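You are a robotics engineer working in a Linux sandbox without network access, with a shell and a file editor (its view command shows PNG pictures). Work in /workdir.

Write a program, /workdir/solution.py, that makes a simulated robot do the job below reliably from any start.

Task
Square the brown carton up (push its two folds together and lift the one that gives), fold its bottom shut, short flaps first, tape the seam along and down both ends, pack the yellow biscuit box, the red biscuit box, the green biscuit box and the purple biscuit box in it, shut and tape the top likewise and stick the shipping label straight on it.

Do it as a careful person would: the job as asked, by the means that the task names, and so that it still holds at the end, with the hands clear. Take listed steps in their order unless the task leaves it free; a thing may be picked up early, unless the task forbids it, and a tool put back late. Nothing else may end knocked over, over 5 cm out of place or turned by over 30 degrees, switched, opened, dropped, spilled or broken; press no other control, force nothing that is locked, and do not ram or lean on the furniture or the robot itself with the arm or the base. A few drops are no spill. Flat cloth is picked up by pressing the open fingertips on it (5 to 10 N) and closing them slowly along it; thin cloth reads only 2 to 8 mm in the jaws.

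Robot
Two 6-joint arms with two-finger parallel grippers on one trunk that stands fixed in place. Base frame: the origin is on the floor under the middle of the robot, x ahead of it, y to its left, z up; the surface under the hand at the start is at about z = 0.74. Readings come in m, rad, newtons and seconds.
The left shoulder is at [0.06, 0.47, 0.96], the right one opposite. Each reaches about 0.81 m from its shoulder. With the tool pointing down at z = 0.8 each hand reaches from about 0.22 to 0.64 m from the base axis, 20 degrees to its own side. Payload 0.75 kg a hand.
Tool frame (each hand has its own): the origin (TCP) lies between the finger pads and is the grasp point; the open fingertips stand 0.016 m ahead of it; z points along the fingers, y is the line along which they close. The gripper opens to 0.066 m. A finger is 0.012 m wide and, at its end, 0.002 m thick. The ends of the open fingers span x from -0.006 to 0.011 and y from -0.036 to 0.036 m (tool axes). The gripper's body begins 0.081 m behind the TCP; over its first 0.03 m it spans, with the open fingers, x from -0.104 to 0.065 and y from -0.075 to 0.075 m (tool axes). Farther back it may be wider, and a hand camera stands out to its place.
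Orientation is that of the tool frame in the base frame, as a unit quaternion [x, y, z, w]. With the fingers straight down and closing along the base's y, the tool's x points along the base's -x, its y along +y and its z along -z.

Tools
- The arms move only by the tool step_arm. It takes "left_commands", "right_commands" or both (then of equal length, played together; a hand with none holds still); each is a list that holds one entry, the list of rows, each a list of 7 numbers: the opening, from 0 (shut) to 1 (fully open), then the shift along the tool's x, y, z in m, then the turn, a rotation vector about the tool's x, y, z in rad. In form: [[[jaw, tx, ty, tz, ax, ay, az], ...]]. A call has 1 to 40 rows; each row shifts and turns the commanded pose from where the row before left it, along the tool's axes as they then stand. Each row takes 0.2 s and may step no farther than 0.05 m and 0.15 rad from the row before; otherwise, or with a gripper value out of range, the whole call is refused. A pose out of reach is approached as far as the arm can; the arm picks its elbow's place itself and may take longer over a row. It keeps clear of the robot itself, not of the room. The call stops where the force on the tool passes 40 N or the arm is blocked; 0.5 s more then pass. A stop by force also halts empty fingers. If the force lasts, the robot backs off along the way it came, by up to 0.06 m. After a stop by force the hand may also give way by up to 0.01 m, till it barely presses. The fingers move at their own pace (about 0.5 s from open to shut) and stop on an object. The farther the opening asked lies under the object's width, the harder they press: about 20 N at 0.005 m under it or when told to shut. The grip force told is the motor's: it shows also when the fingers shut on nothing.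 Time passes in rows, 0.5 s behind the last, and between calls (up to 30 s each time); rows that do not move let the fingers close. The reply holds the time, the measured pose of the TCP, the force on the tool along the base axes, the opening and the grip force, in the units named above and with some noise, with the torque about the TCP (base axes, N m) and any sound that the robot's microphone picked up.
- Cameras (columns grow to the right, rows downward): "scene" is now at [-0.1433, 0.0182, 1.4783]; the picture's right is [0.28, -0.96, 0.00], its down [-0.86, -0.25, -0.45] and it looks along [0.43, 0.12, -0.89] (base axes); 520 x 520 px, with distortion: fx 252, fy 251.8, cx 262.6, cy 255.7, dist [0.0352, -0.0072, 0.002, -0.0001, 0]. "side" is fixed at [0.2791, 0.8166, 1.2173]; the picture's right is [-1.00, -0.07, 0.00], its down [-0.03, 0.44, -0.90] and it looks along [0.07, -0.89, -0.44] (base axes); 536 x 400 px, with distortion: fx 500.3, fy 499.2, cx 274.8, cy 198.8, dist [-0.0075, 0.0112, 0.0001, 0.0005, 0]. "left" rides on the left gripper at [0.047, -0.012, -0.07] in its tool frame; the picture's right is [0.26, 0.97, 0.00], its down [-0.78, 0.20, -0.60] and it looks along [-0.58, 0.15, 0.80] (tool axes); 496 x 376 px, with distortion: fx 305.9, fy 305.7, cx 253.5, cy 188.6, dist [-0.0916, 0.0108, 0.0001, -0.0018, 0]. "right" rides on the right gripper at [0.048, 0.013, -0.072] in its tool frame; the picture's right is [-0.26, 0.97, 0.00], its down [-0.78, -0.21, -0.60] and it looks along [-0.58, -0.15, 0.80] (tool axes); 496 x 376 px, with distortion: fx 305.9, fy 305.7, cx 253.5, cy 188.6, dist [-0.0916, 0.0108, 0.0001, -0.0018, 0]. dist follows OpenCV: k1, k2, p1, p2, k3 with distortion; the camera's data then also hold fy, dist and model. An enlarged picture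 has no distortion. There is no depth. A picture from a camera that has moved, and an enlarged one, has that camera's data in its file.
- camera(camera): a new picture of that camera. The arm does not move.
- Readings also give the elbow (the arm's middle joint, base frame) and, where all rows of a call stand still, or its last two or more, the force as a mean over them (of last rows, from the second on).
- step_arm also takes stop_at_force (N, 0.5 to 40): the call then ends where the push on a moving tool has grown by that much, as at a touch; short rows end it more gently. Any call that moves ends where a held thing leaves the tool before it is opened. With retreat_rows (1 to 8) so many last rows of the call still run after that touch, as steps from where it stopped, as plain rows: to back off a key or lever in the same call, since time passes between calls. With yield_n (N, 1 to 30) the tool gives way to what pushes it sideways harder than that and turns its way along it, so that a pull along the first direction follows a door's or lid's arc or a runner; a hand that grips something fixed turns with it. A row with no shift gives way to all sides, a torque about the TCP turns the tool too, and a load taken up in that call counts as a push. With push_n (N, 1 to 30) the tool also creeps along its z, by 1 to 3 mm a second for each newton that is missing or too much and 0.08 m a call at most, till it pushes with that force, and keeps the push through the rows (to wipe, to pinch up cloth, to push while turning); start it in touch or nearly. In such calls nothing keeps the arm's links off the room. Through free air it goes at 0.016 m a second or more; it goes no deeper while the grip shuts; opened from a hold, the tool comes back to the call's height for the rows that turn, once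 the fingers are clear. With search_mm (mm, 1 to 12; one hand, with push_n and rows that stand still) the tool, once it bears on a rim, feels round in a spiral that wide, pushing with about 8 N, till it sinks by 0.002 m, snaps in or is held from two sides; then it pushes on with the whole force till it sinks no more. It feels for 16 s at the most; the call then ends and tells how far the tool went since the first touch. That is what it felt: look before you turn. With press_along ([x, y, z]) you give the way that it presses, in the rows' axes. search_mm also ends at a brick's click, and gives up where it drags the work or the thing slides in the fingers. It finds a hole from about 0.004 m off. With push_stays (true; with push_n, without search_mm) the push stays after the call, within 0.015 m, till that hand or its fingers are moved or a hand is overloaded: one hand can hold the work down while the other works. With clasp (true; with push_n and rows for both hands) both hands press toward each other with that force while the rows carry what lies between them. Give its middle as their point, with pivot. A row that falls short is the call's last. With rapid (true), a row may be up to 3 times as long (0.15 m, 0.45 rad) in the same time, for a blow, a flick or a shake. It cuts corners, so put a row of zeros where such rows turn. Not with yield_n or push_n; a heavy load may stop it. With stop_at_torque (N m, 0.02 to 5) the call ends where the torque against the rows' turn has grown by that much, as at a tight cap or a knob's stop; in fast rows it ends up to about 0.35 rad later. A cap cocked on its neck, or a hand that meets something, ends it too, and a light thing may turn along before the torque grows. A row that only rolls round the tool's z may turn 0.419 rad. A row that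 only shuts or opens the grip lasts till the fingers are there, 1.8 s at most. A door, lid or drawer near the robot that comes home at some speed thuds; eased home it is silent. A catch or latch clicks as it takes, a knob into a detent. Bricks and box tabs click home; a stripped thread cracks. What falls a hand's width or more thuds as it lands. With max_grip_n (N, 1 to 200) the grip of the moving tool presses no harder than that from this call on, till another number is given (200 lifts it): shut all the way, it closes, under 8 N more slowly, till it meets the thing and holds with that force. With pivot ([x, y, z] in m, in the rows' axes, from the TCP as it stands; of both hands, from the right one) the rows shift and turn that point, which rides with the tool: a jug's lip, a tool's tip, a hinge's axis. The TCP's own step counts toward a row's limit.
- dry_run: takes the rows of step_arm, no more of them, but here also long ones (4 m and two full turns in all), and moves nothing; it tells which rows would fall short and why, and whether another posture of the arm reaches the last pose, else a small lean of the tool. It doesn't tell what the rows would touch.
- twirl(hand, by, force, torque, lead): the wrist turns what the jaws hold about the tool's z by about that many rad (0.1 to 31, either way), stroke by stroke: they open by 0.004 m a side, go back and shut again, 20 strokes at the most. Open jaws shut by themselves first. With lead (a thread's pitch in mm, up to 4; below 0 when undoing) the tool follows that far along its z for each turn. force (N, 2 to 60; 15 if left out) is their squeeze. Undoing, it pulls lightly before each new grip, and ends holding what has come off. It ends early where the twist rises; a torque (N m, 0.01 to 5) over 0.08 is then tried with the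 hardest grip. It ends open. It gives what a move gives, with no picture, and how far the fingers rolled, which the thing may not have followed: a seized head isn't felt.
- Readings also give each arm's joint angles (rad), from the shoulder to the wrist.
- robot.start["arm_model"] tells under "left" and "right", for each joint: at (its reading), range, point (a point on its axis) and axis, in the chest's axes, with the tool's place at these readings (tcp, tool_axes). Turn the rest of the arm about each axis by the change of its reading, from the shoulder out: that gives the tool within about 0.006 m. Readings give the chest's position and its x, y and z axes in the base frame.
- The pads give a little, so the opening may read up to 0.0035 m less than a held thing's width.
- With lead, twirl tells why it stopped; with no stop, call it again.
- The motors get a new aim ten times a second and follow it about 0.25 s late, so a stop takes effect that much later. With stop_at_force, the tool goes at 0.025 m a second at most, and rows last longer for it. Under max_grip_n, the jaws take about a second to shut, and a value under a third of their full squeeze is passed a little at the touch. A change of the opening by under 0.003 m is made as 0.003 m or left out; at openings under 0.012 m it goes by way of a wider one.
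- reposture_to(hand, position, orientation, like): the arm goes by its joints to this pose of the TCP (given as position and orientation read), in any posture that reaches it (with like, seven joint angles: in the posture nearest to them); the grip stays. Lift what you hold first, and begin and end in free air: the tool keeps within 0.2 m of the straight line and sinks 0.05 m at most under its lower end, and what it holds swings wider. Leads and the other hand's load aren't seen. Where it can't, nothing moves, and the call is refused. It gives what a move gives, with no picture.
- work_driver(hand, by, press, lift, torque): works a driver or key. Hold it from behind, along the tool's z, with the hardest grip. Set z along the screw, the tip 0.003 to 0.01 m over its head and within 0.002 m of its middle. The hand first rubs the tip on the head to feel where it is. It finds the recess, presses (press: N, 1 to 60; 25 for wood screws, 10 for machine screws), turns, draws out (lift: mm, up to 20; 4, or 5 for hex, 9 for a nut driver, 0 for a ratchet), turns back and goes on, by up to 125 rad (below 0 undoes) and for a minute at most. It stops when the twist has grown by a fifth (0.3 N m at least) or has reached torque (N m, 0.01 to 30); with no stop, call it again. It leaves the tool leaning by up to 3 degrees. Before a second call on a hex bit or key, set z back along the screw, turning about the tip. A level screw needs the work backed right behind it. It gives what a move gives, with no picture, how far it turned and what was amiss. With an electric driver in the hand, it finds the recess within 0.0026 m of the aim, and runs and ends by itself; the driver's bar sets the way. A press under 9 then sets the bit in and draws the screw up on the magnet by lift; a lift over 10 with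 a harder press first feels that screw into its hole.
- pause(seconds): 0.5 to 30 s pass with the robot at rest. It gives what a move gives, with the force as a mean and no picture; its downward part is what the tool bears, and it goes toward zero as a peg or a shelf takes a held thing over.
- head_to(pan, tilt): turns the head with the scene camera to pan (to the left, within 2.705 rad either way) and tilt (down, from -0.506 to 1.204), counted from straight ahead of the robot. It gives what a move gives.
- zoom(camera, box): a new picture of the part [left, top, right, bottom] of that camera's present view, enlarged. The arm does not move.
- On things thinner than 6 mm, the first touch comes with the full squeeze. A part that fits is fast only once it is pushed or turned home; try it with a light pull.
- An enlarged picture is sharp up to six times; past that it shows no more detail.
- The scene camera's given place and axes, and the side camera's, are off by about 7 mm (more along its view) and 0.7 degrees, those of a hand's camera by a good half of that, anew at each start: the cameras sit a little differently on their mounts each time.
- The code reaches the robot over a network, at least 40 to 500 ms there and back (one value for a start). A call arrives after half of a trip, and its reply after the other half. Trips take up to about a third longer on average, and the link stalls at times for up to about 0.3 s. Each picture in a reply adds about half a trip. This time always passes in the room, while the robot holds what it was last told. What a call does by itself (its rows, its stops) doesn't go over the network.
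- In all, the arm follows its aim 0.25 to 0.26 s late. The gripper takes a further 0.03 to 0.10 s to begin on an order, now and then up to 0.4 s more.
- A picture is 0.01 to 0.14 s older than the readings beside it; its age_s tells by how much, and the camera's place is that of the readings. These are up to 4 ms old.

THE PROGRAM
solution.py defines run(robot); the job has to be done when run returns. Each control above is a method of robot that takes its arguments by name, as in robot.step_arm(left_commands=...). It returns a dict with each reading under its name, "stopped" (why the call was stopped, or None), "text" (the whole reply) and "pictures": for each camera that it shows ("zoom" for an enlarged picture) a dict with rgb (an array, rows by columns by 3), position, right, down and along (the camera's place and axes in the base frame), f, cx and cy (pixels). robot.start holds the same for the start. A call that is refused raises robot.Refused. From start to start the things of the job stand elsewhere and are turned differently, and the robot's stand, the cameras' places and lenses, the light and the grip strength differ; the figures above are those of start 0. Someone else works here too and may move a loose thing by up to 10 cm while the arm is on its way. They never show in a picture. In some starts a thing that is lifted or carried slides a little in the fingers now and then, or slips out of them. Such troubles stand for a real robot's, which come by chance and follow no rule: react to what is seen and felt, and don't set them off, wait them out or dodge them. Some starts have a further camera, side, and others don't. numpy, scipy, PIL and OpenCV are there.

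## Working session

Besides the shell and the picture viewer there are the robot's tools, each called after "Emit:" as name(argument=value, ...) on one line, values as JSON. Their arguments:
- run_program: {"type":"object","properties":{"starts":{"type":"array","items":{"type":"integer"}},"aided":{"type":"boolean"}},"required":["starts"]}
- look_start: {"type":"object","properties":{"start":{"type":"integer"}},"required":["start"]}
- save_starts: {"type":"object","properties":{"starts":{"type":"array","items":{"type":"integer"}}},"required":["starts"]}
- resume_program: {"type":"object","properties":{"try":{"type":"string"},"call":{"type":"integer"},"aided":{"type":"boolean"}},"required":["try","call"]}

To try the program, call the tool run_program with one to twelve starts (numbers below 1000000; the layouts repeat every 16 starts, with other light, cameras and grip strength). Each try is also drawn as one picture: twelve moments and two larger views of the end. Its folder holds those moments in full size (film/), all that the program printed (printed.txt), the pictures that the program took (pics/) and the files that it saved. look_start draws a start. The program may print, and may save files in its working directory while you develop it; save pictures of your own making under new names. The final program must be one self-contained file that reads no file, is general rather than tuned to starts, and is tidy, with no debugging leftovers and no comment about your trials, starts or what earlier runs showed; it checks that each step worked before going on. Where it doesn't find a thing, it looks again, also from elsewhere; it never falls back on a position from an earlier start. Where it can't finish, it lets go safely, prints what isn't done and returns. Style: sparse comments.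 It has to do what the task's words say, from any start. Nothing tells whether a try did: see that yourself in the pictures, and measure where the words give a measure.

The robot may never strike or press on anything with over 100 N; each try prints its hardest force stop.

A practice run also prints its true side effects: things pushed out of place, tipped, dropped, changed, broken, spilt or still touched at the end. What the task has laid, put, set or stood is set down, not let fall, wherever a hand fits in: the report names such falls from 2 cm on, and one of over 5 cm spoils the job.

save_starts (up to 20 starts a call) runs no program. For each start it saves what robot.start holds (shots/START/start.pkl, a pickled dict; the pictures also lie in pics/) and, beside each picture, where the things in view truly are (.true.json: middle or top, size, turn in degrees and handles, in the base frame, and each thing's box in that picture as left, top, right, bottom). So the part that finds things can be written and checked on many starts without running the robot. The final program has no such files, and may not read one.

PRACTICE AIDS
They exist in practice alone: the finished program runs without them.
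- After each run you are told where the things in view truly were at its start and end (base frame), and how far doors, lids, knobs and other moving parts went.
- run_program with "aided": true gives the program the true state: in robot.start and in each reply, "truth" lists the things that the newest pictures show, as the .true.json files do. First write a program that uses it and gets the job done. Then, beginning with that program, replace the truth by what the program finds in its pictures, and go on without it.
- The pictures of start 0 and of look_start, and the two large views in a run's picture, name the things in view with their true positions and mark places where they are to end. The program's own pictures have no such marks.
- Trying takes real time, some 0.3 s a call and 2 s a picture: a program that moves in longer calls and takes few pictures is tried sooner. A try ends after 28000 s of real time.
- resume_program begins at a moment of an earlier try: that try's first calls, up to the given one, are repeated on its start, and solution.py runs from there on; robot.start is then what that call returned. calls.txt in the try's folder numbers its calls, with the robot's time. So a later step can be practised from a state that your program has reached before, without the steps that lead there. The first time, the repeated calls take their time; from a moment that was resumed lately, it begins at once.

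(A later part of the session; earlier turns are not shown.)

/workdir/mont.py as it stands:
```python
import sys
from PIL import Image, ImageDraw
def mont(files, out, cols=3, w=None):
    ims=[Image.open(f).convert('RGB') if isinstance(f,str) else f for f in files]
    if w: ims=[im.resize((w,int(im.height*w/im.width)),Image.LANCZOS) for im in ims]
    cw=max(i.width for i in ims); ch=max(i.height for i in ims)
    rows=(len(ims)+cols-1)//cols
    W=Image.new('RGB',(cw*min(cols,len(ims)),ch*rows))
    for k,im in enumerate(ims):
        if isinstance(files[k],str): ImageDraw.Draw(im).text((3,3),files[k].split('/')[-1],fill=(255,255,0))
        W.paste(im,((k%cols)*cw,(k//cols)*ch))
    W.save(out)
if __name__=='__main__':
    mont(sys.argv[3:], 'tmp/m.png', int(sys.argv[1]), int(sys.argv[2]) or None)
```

```bash
cd /workdir && cat runs/088_start5/log.txt | cut -c1-140; python3 mont.py 2 700 runs/088_start5/z*.jpg
```

```text
  133 see carton [0.334 -0.099 -2.45 3.71] 0.78 ?
table [6 3]
variant -0.0015 3 0
146 back L [0 10 1] R [-2 -14 6] 0.333 -0.100 -2 th2  [178.0, 2.0]
148 2 5 L [0 0 0] R [-2 -2 7] 0.333 -0.100 -2 th2  [178.0, 2.0]
154 6 8 L [0 -1 0] R [-2 -2 16] 0.329 -0.100 -1 th2  [178.0, 2.0]
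156 7.5 20 L [0 -3 1] R [-1 -2 20] 0.329 -0.101 -1 th8  [172.4, 7.6]
158 13 19 L [0 -3 1] R [-2 -1 31] 0.329 -0.102 -1 th12  [167.5, 12.5]
160 2 5 L [2 -3 1] R [1 -4 6] 0.331 -0.102 -1 th2  [178.0, 2.0]
  162 see carton [0.325 -0.0852 -2 2.9] 0.86 0.322 -0.085 -2 th2 
variant -0.0015 3 -0.003
167 back L [-1 13 0] R [-1 -11 4] 0.319 -0.072 -0 th2  [2.0, 178.0]
169 2 5 L [-2 0 0] R [0 -1 5] 0.317 -0.085 -1 th2  [178.0, 2.0]
171 6 8 L [-1 -0 0] R [-0 -1 14] 0.317 -0.085 -1 th2  [178.0, 2.1]
173 7.5 20 L [-0 -1 0] R [0 -1 16] 0.318 -0.086 -1 th2  [178.0, 2.0]
175 13 19 L [-0 -1 0] R [1 -0 27] 0.318 -0.086 -1 th2 tilt4 z0.757  [178.0, 2.1]
177 2 5 L [0 -2 0] R [3 -3 4] 0.319 -0.087 -1 th2  [178.0, 2.0]
  179 see carton [0.317 -0.0713 -1.77 2.67] 0.86 0.315 -0.071 -1 th2 
variant -0.0015 3 -0.006
184 back L [-2 14 0] R [-2 -11 2] 0.311 -0.061 -0 th2  [2.0, 178.0]
186 2 5 L [3 0 -0] R [-3 -1 1] 0.311 -0.072 -0 th2  [178.0, 2.0]
188 6 8 L [4 -0 0] R [-4 -1 8] 0.309 -0.072 0 th2  [178.0, 2.0]
190 7.5 20 L [4 -1 0] R [-3 -1 12] 0.309 -0.072 1 th2  [178.0, 2.0]
192 13 19 L [4 -1 0] R [-5 -0 24] 0.309 -0.072 0 th2 tilt4 z0.757  [178.0, 2.1]
194 2 5 L [5 -2 0] R [-2 -2 3] 0.310 -0.073 1 th2  [178.0, 2.0]
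  196 see carton [0.303 -0.0563 -1.21 2.9] 0.84 0.300 -0.056 -1 th2 
variant 0 0 0
201 back L [5 9 3] R [0 -9 8] 0.282 -0.048 -2 th2  [2.0, 178.0]
203 2 5 L [1 0 0] R [-2 -1 8] 0.274 -0.057 -0 th2  [2.0, 178.0]
205 6 8 L [2 -0 0] R [-2 -1 14] 0.271 -0.057 1 th4  [4.5, 175.5]
?? 206 ["left hand out of reach, approached as far as the arm can: row 1 (row 1: the arm would meet the robot's body; short by 0.006 m and 0
!! CRASH Failed('the left hand fell short') [('crack', 2248), ('press', 2235), ('both', 1274), ('move', 306), ('play', 322)]
```

View /workdir/tmp/m.png

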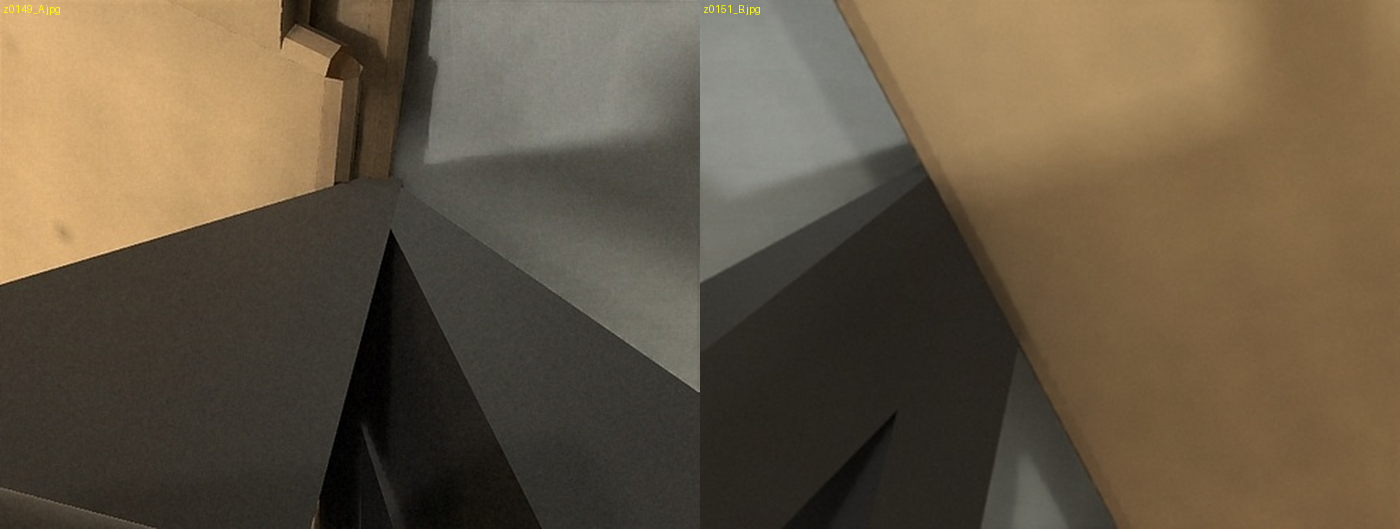

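```bash
cd /workdir; for s in 1 4 11 13; do grep -B3 -A0 "TROUBLE.*box is not" runs/087_start$s/log.txt | grep -v TROUBLE | cut -c1-120; done; rm tmp/m.png; python3 mont.py 4 420 runs/087_start0/v0013_gun.jpg runs/087_start0/v0012_gun.jpg runs/087_start0/v017[45]_carton.jpg runs/087_start0/v0179_confirm_carton.jpg 2>/dev/null || python3 mont.py 4 420 $(ls runs/087_start0/v*_gun.jpg | head -1) runs/087_start0/v0175_carton.jpg runs/087_start0/v0179_confirm_carton.jpg $(ls runs/087_start1/v012[78]_gripped*.jpg runs/087_start4/v018[78]_gripped*.jpg runs/087_start11/v012[45]_gripped*.jpg runs/087_start11/v014[56]_gripped*.jpg runs/087_start13/v078[78]_gripped*.jpg)
```

```text
## step 1 squaring the carton try 0 call 111 t=144 real=386
  aside green right 0.5 -0.2 -60
  126 gripped green: lag [2 -1 2] [2 4 2] o 66.0 0.0 0.295 -0.025 -8 th2 
  177 see yellow [0.376 0.136 106 1] 0.59 err [-5 -2] -0
  aside yellow left 0.38 0.16 0
  186 gripped yellow: lag [-0 2 -1] [4 -0 1] o 0.0 65.5 0.328 -0.123 4 th91 
--
  200 see yellow [0.374 0.136 106 1] 0.58 err [-5 -2] -0
  aside yellow left 0.38 0.16 0
  207 gripped yellow: lag [-1 -0 1] [3 -1 -0] o 48.2 65.5 0.328 -0.123 4 th91 
  117 see purple [0.446 -0.301 46.3 1] 0.69 err [-5 5] -1
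  aside purple right 0.51 -0.3 0
  123 gripped purple: lag [7 -1 2] [1 -2 -0] o 65.9 0.0 0.316 -0.117 -13 th2 
--
  137 see purple [0.444 -0.297 45.4 1] 0.69 err [-6 5] -1
  aside purple right 0.51 -0.3 0
  144 gripped purple: lag [4 -0 4] [-2 1 0] o 65.9 48.6 0.316 -0.117 -13 th2 
  775 contents [3, 1, 83, 78]
  packing red right [0.31 -0.13 -0.94]
  786 gripped red: lag [3 6 -6] [-12 -10 -21] o 39.3 0.0 0.282 -0.015 -0 th90  ft-39
--
  801 see red [0.599 -0.0897 91.3 0] 0.95 err [3 -1] 0
  packing red right [0.31 -0.25 -0.92]
  810 gripped red: lag [-3 5 -4] [-8 -11 -22] o 39.3 0.0 0.282 -0.015 -0 th90  ft-39
```

View /workdir/tmp/m.png

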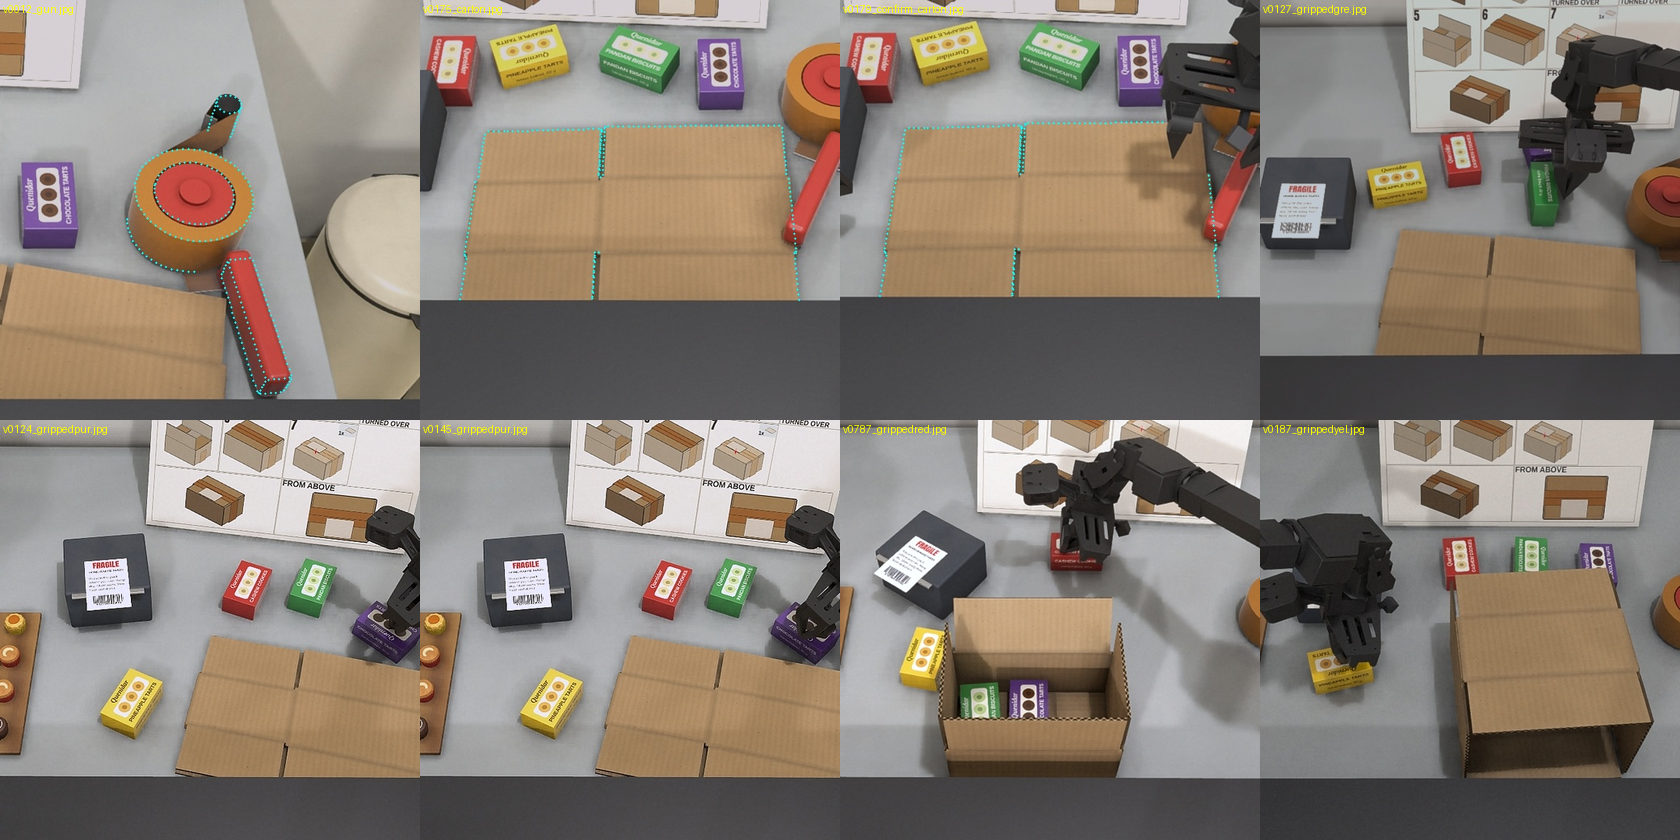

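```bash
cd /workdir && grep "align" runs/087_start*/log.txt | cut -c10-90; grep "see board" runs/087_start*/log.txt | cut -c10-90 | tr '\n' ';'; ls runs/087_start13/v07[78]*; ls runs/087_start1/v01[12]*; ls runs/087_start0/v01[1-7]*_carton.jpg;  rm tmp/m.png; python3 mont.py 3 560 runs/087_start13/v0787_grippedred.jpg runs/087_start13/v078?_confirm_red.jpg runs/087_start13/v00??_board.jpg runs/087_start1/v012?_confirm_green.jpg runs/087_start0/v0160_carton.jpg runs/087_start0/v016[3-9]_confirm_carton.jpg
```

```text
start13/log.txt:  align right 9 1.01 [-1.9 6.39 1.31]
start13/log.txt:  align right 9 0.949 [-1.9 6.39 1.31]
start14/log.txt:  align right 6 0.408 [1.65 3.74 -1.37]
start15/log.txt:  align left 4 0.498 [1.36 -1.23 2.37]
start2/log.txt:  align right 9 0.927 [6.42 -4.22 -11.8]
start4/log.txt:  align right 9 1.3 [-2.67 0.173 2.94]
start5/log.txt:  align right 9 1.02 [1.3 2.02 -3.16]
start0/log.txt:  26 see board [0.602 0.0883 -3.08] 0.54 ;start0/log.txt:  112 see board [0.602 0.0883 -3.09] 0.54 ;start1/log.txt:  26 see board [0.624 -0.159 0.831] 0.40 ;start1/log.txt:  110 see board [0.624 -0.159 0.827] 0.40 ;start10/log.txt:  26 see board [0.685 -0.123 0.0234] 0.62 ;start10/log.txt:  110 see board [0.684 -0.123 0.0279] 0.62 ;start11/log.txt:  26 see board [0.653 -0.153 -9.22] 0.49 ;start11/log.txt:  111 see board [0.653 -0.153 -9.19] 0.49 ;start13/log.txt:  26 see board [0.7 -0.135 -4.29] 0.42 ;start13/log.txt:  110 see board [0.7 -0.135 -4.29] 0.42 ;start14/log.txt:  26 see board [0.687 0.00384 1.48] 0.39 ;start14/log.txt:  111 see board [0.687 0.00355 1.6] 0.41 ;start15/log.txt:  26 see board [0.648 0.159 -9.57] 0.53 ;start15/log.txt:  111 see board [0.648 0.159 -9.57] 0.53 ;start2/log.txt:  26 see board [0.652 -0.0596 -4.2] 0.47 ;start2/log.txt:  111 see board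 [0.652 -0.0593 -4.17] 0.47 ;start4/log.txt:  26 see board [0.681 -0.112 -0.0177] 0.42 ;start4/log.txt:  110 see board [0.681 -0.112 -0.0164] 0.43 ;start5/log.txt:  26 see board [0.634 -0.161 -0.0842] 0.43 ;start5/log.txt:  111 see board [0.634 -0.161 -0.0943] 0.43 ;start6/log.txt:  26 see board [0.613 -0.151 -0.736] 0.52 ;start6/log.txt:  111 see board [0.613 -0.151 -0.779] 0.52 ;start8/log.txt:  26 see board [0.662 -0.0916 -5.84] 0.48 ;start8/log.txt:  110 see board [0.662 -0.0919 -5.83] 0.48 ;runs/087_start13/v0770_down.jpg
runs/087_start13/v0774_carton.jpg
runs/087_start13/v0776_yellow.jpg
runs/087_start13/v0777_red.jpg
runs/087_start13/v0780_confirm_red.jpg
runs/087_start13/v0787_grippedred.jpg
runs/087_start13/v0788_trouble.jpg
runs/087_start1/v0110_board.jpg
runs/087_start1/v0112_confirm_yellow.jpg
runs/087_start1/v0113_confirm_red.jpg
runs/087_start1/v0114_confirm_green.jpg
runs/087_start1/v0115_confirm_purple.jpg
runs/087_start1/v0116_green.jpg
runs/087_start1/v0120_confirm_green.jpg
runs/087_start1/v0127_grippedgre.jpg
runs/087_start1/v0128_trouble.jpg
runs/087_start0/v0110_carton.jpg
runs/087_start0/v0160_carton.jpg
runs/087_start0/v0164_confirm_carton.jpg
runs/087_start0/v0175_carton.jpg
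runs/087_start0/v0179_confirm_carton.jpg
```

View /workdir/tmp/m.png

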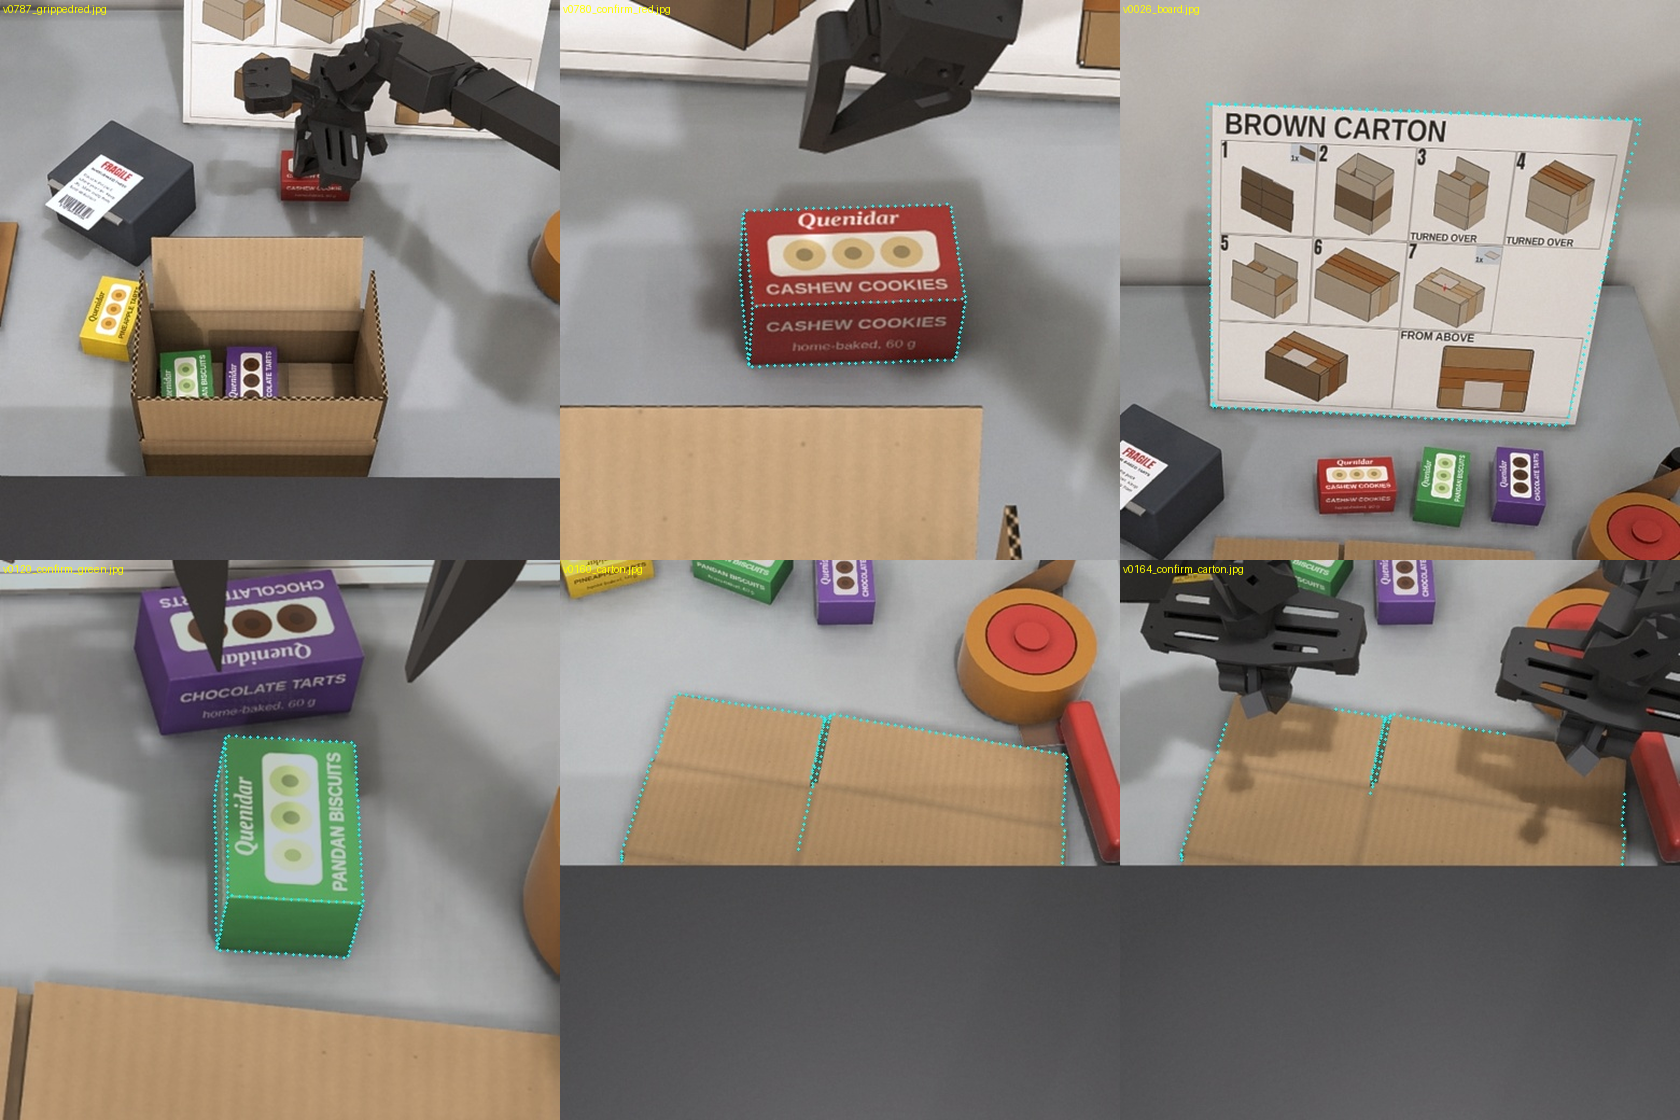

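```bash
cd /workdir && cat tmp/ld.py | head -30; sed -n '/^class View/,/^def edge_points/p' src/eye.py; cat runs/087_start2/pics/03*_left.json | head -c 700; ls runs/087_start2/pics | grep "left.png\|right.png" | head -30 | tr '\n' ' '
```

```text
import pickle,sys,types
src=''.join(open(f'/workdir/src/{n}.py').read() for n in ('core','room','eye','sight','job','plan') if __import__('os').path.exists(f'/workdir/src/{n}.py'))
m=types.ModuleType('<run_path>'); m.sys=sys; exec(src,m.__dict__); sys.modules['<run_path>']=m
globals().update({k:v for k,v in m.__dict__.items() if not k.startswith('__')})
np.set_printoptions(precision=3,suppress=True,linewidth=200)
def cp(n): return pickle.load(open('/workdir/runs/'+n,'rb'))
class Fake:
    """Ideal robot for offline reach checks."""
    class Refused(Exception): pass
    def __init__(self, start):
        self.start=dict(start); self.s=dict(start); self.s['stopped']=None; self.s['text']=''; self.n=0; self.rows=0; self.rig=None; self.trace=[]
    def step_arm(self, **kw):
        self.n+=1
        for h in HANDS:
            g=DECK.gap(hand_points(self.rig.arms[h].goal,self.rig.arms[h].jaw))
            if g<0.018: print('deck gap',self.n,h,round(g,3),self.rig.arms[h].goal[:3,3],self.rig.arms[h].goal[:3,2],self.rig.arms[h].goal[:3,0])
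        self.rows+=max(len(v[0]) for k,v in kw.items() if k.endswith('commands'))
        for h in HANDS:
            self.s[h+'_opening']=0.049; a=self.rig.arms[h]; self.s[h+'_position']=a.goal[:3,3]; self.s[h+'_orientation']=Rot.from_matrix(a.goal[:3,:3]).as_quat(); self.s[h+'_joint angles']=np.insert(a.q,2,0)
        return dict(self.s)
    def pause(self,**k): return dict(self.s)
def fake(start=3):
    r=Fake(pickle.load(open(f'/workdir/shots/{start}/start.pkl','rb'))); rig=Rig(r); r.rig=rig
    j=Moves(rig,None)
    return j,rig
def explain(hand,path):
    for q in postures(hand,path[0]):
        out=[]
        for A,B in zip(path[:1]+path,path):
            m,q2=margin(hand,[A,B],q); out.append(f"{m:.2f}"); q=q2
class View:
    """A picture with its camera."""

    def __init__(self, pic, fix=np.eye(4), grey=128.0):
        self.rgb = (pic["rgb"] / grey).astype(np.float32)
        self.K = np.array([[pic["f"], 0, pic["cx"]], [0, pic.get("fy", pic["f"]), pic["cy"]], [0, 0, 1.0]])
        self.dist = np.array(pic.get("dist", np.zeros(5)), float)
        R = Rot.from_matrix(np.column_stack([pic["right"], pic["down"], pic["along"]])).as_matrix()
        self.T = frame(R, pic["position"]) @ fix
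        self.eye = self.T[:3, 3]

    def project(self, P):
        c = at(inv(self.T), P)
        x, y = np.moveaxis(c[..., :2] / np.maximum(c[..., 2:], 1e-3), -1, 0)
        k1, k2, p1, p2 = self.dist[:4]
        r2 = np.minimum(x * x + y * y, 4)
        k = 1 + k1 * r2 + k2 * r2 * r2
        u = x * k + 2 * p1 * x * y + p2 * (r2 + 2 * x * x)
        v = y * k + p1 * (r2 + 2 * y * y) + 2 * p2 * x * y
        return np.stack([self.K[0, 0] * u + self.K[0, 2], self.K[1, 1] * v + self.K[1, 2]], -1)

    def rays(self, uv):
        n = cv2.undistortPoints(np.asarray(uv, float).reshape(-1, 1, 2), self.K, self.dist).reshape(-1, 2)
        return np.column_stack([n, np.ones(len(n))]) @ self.T[:3, :3].T

    def on_plane(self, uv, z):
        d = self.rays(uv)
        return self.eye + d * ((z - self.eye[2]) / d[:, 2])[:, None]

    def sample(self, uv):
        return cv2.remap(self.rgb, uv.astype(np.float32), None, cv2.INTER_LINEAR, borderMode=cv2.BORDER_REPLICATE)

    def cast(self, blocks, uv):
        """For each pixel the first block met (-1 for none), its depth and its normal."""
        rays = self.rays(uv)
        depth, normal = map(np.array, zip(*(b.hit(self.eye, rays) for b in blocks)))
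        first = depth.argmin(0), np.arange(len(rays))
        return np.where(np.isfinite(depth[first]), first[0], -1), np.minimum(depth[first], 9), normal[first]

    def outline(self, parts, screens):
        """The visible edge points of a model: whose they are, where, their normals and the colours beside them."""
        def depth(P):
            return at(inv(self.T), P)[..., 2]

        step = 7 * max(0.05, np.median([depth(b.T[:3, 3]) for b in parts])) / self.K[0, 0]
        found = [(n, *b.edges(self.eye, step)) for n, b in enumerate(parts) if b.colour]
        owner, place = np.concatenate([np.full(len(p), n) for n, p, _ in found]), np.vstack([p for _, p, _ in found])
        P = edge_points(parts, owner, place)
        uv = self.project(P)
        along = self.project(P + 1e-4 * np.vstack([d @ parts[n].T[:3, :3].T for n, _, d in found])) - uv
        normal = along[:, ::-1] * [1, -1] / (np.linalg.norm(along, axis=1, keepdims=True) + 1e-12)
        blocks = parts + list(screens)
        (a, da, na), (b, db, nb) = (self.cast(blocks, uv + s * normal) for s in (-0.3, 0.3))
        colours = np.array([b.colour or "hidden" for b in parts] + ["hidden"] * len(screens) + [""])[np.column_stack([a, b])]
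        behind = np.column_stack([da, db]) > depth(P)[:, None] + 0.01
        colours[behind & (colours == "hidden")] = ""
        shown = (np.minimum(da, db) > depth(P) - 0.004) & ((a == owner) | (b == owner)) & (colours != "hidden").all(1)
        shown &= (colours[:, 0] != colours[:, 1]) | (np.abs((na * nb).sum(1)) < 0.9) | behind.any(1)
        shown &= ((uv > 4) & (uv < np.array(self.rgb.shape[1::-1]) - 5)).all(1)
        return owner[shown], place[shown], uv[shown], normal[shown], colours[shown]

    def steps(self, uv, normal, colours, reach):
        """Along each normal, the four likeliest steps between the colours: their offsets and strengths."""
        t = np.arange(-reach - 4, reach + 5)
        line = uv[:, None] + t[:, None] * normal[:, None]
        rgb = np.mean([self.sample(line + s * normal[:, None, ::-1] * [1, -1]) for s in (-2, -1, 0, 1, 2)], 0)
        rise = np.linalg.norm(rgb[:, 2:] - rgb[:, :-2], axis=2)
        before, here, after = rise[:, 2:-4], rise[:, 3:-3], rise[:, 4:-2]
        gate = np.zeros_like(here)
        for colour in set(colours.ravel()) - {""}:
            like = likeness(rgb, colour)
            a, b = like[:, 1:-7], like[:, 7:-1]
            first, second = (colours == colour).T[..., None]
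            gate = np.maximum(gate, np.where(first & second, 0.6 * np.minimum(a, b), (first * 1.0 - second) * (a - b)))
        strength = gate * here ** 2 / (here ** 2 + 0.06 ** 2) * ((here >= before) & (here > after))
        offset = t[4:-4] + np.clip(0.5 * (before - after) / (before + after - 2 * here - 1e-9), -0.5, 0.5)
        best = np.argsort(-strength, axis=1)[:, :4]
        return np.take_along_axis(offset, best, 1), np.take_along_axis(strength, best, 1)


def edge_points(parts, owner, place):
{"position": [0.3663, 0.1798, 0.9396], "right": [0.8234, 0.4519, -0.3431], "down": [0.4573, -0.1707, 0.8727], "along": [0.3359, -0.8756, -0.3472], "f": 305.9, "cx": 253.5, "cy": 188.6, "fy": 305.7, "dist": [-0.0916, 0.0108, 0.0001, -0.0018, 0], "model": "radial", "age_s": 0.045}{"position": [0.2858, 0.1446, 0.9436], "right": [0.5815, 0.7045, -0.4068], "down": [0.5457, 0.033, 0.8374], "along": [0.6034, -0.7089, -0.3652], "f": 305.9, "cx": 253.5, "cy": 188.6, "fy": 305.7, "dist": [-0.0916, 0.0108, 0.0001, -0.0018, 0], "model": "radial", "age_s": 0.022}000_left.png 000_right.png 035_left.png 038_left.png 042_left.png 046_left.png 049_left.png 053_left.png 056_left.png 060_left.png 063_left.png 067_left.png 071_left.png 075_left.png 080_right.png 084_right.png 088_right.png 091_right.png 095_right.png 099_right.png 103_right.png 107_right.png 110_right.png 114_right.png 117_right.png 121_right.png 
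```

```bash
cd /workdir && ls && wc -l src/*.py && cat F B S L
```

```text
B
F
L
O
S
b.sh
last.sh
mont.py
pics
runs
shots
solution.py
src
start0
tmp
tools.py
   394 src/core.py
   138 src/dev.py
    36 src/exp.py
   162 src/eye.py
   604 src/job.py
   320 src/plan.py
   215 src/room.py
   382 src/sight.py
  2251 total
#!/usr/bin/env python3
# ./F : build the clean program
import re, ast, subprocess
s = "".join(open(f"/workdir/src/{n}.py").read() for n in "core room eye sight job plan".split())
s = re.sub(r"    def note\(self, \*what\):\n        pass\n\n", "", s)
s = re.sub(r"^ *(if [^\n]*: )?(self|job)\.note\([^\n]*\n", "", s, flags=re.M)
s = s.replace('''    rig = Rig(robot)
    carry_out(Job(rig, Sight(rig)), 0)


def carry_out(job, first):
''', '''    rig = Rig(robot)
    job = Job(rig, Sight(rig))
''').replace("range(first, len(work))", "range(len(work))").replace("for attempt in range(", "for _ in range(")
assert ".note(" not in s and "carry_out" not in s
ast.parse(s); open("/workdir/solution.py", "w").write(s)
print(len(s.split("\n")), "lines", subprocess.run("python3 -m pyflakes /workdir/solution.py", shell=True, capture_output=True, text=True).stdout)
#!/bin/bash
# ./B 'dict(...)' : build the practice program with these options; src/exp.py is appended if EXP=1
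cd /workdir; cat src/core.py src/room.py src/eye.py src/sight.py src/job.py src/plan.py src/dev.py $([ -n "$EXP" ] && echo src/exp.py) > solution.py
echo "OPTIONS = dict($1)" >> solution.py; python3 -m pyflakes solution.py 2>/dev/null | grep -v "imported but\|redefinition"; python3 -c "import ast;ast.parse(open('solution.py').read())"
#!/bin/bash
# ./S RUN : short summary of a run's logs
cd /workdir; for d in $(ls -d runs/$1_start* | sort -t t -k3 -n); do echo "== ${d#*_start}: $(tail -1 $d/printed.txt | cut -c1-90) | $(grep '^##' $d/log.txt | tail -1 | cut -c4-90)"; grep "^!!\|  aside\|snap, rip\|tape [0-9]" $d/log.txt | cut -c1-${W:-170} | head -${N:-8}; done
#!/bin/bash
# ./L RUN [grep -v pattern] : logs of a run
for d in /workdir/runs/$1*; do echo "=== $(basename $d)"; cat $d/log.txt | grep -v "see feeder\|see gun .* 0\.[67].*err \[-\?[0-3] -\?[0-3]\] -\?[01]$\|heard: rip$" | grep -v "${2:-^$}" | cut -c1-${W:-170}; done
```

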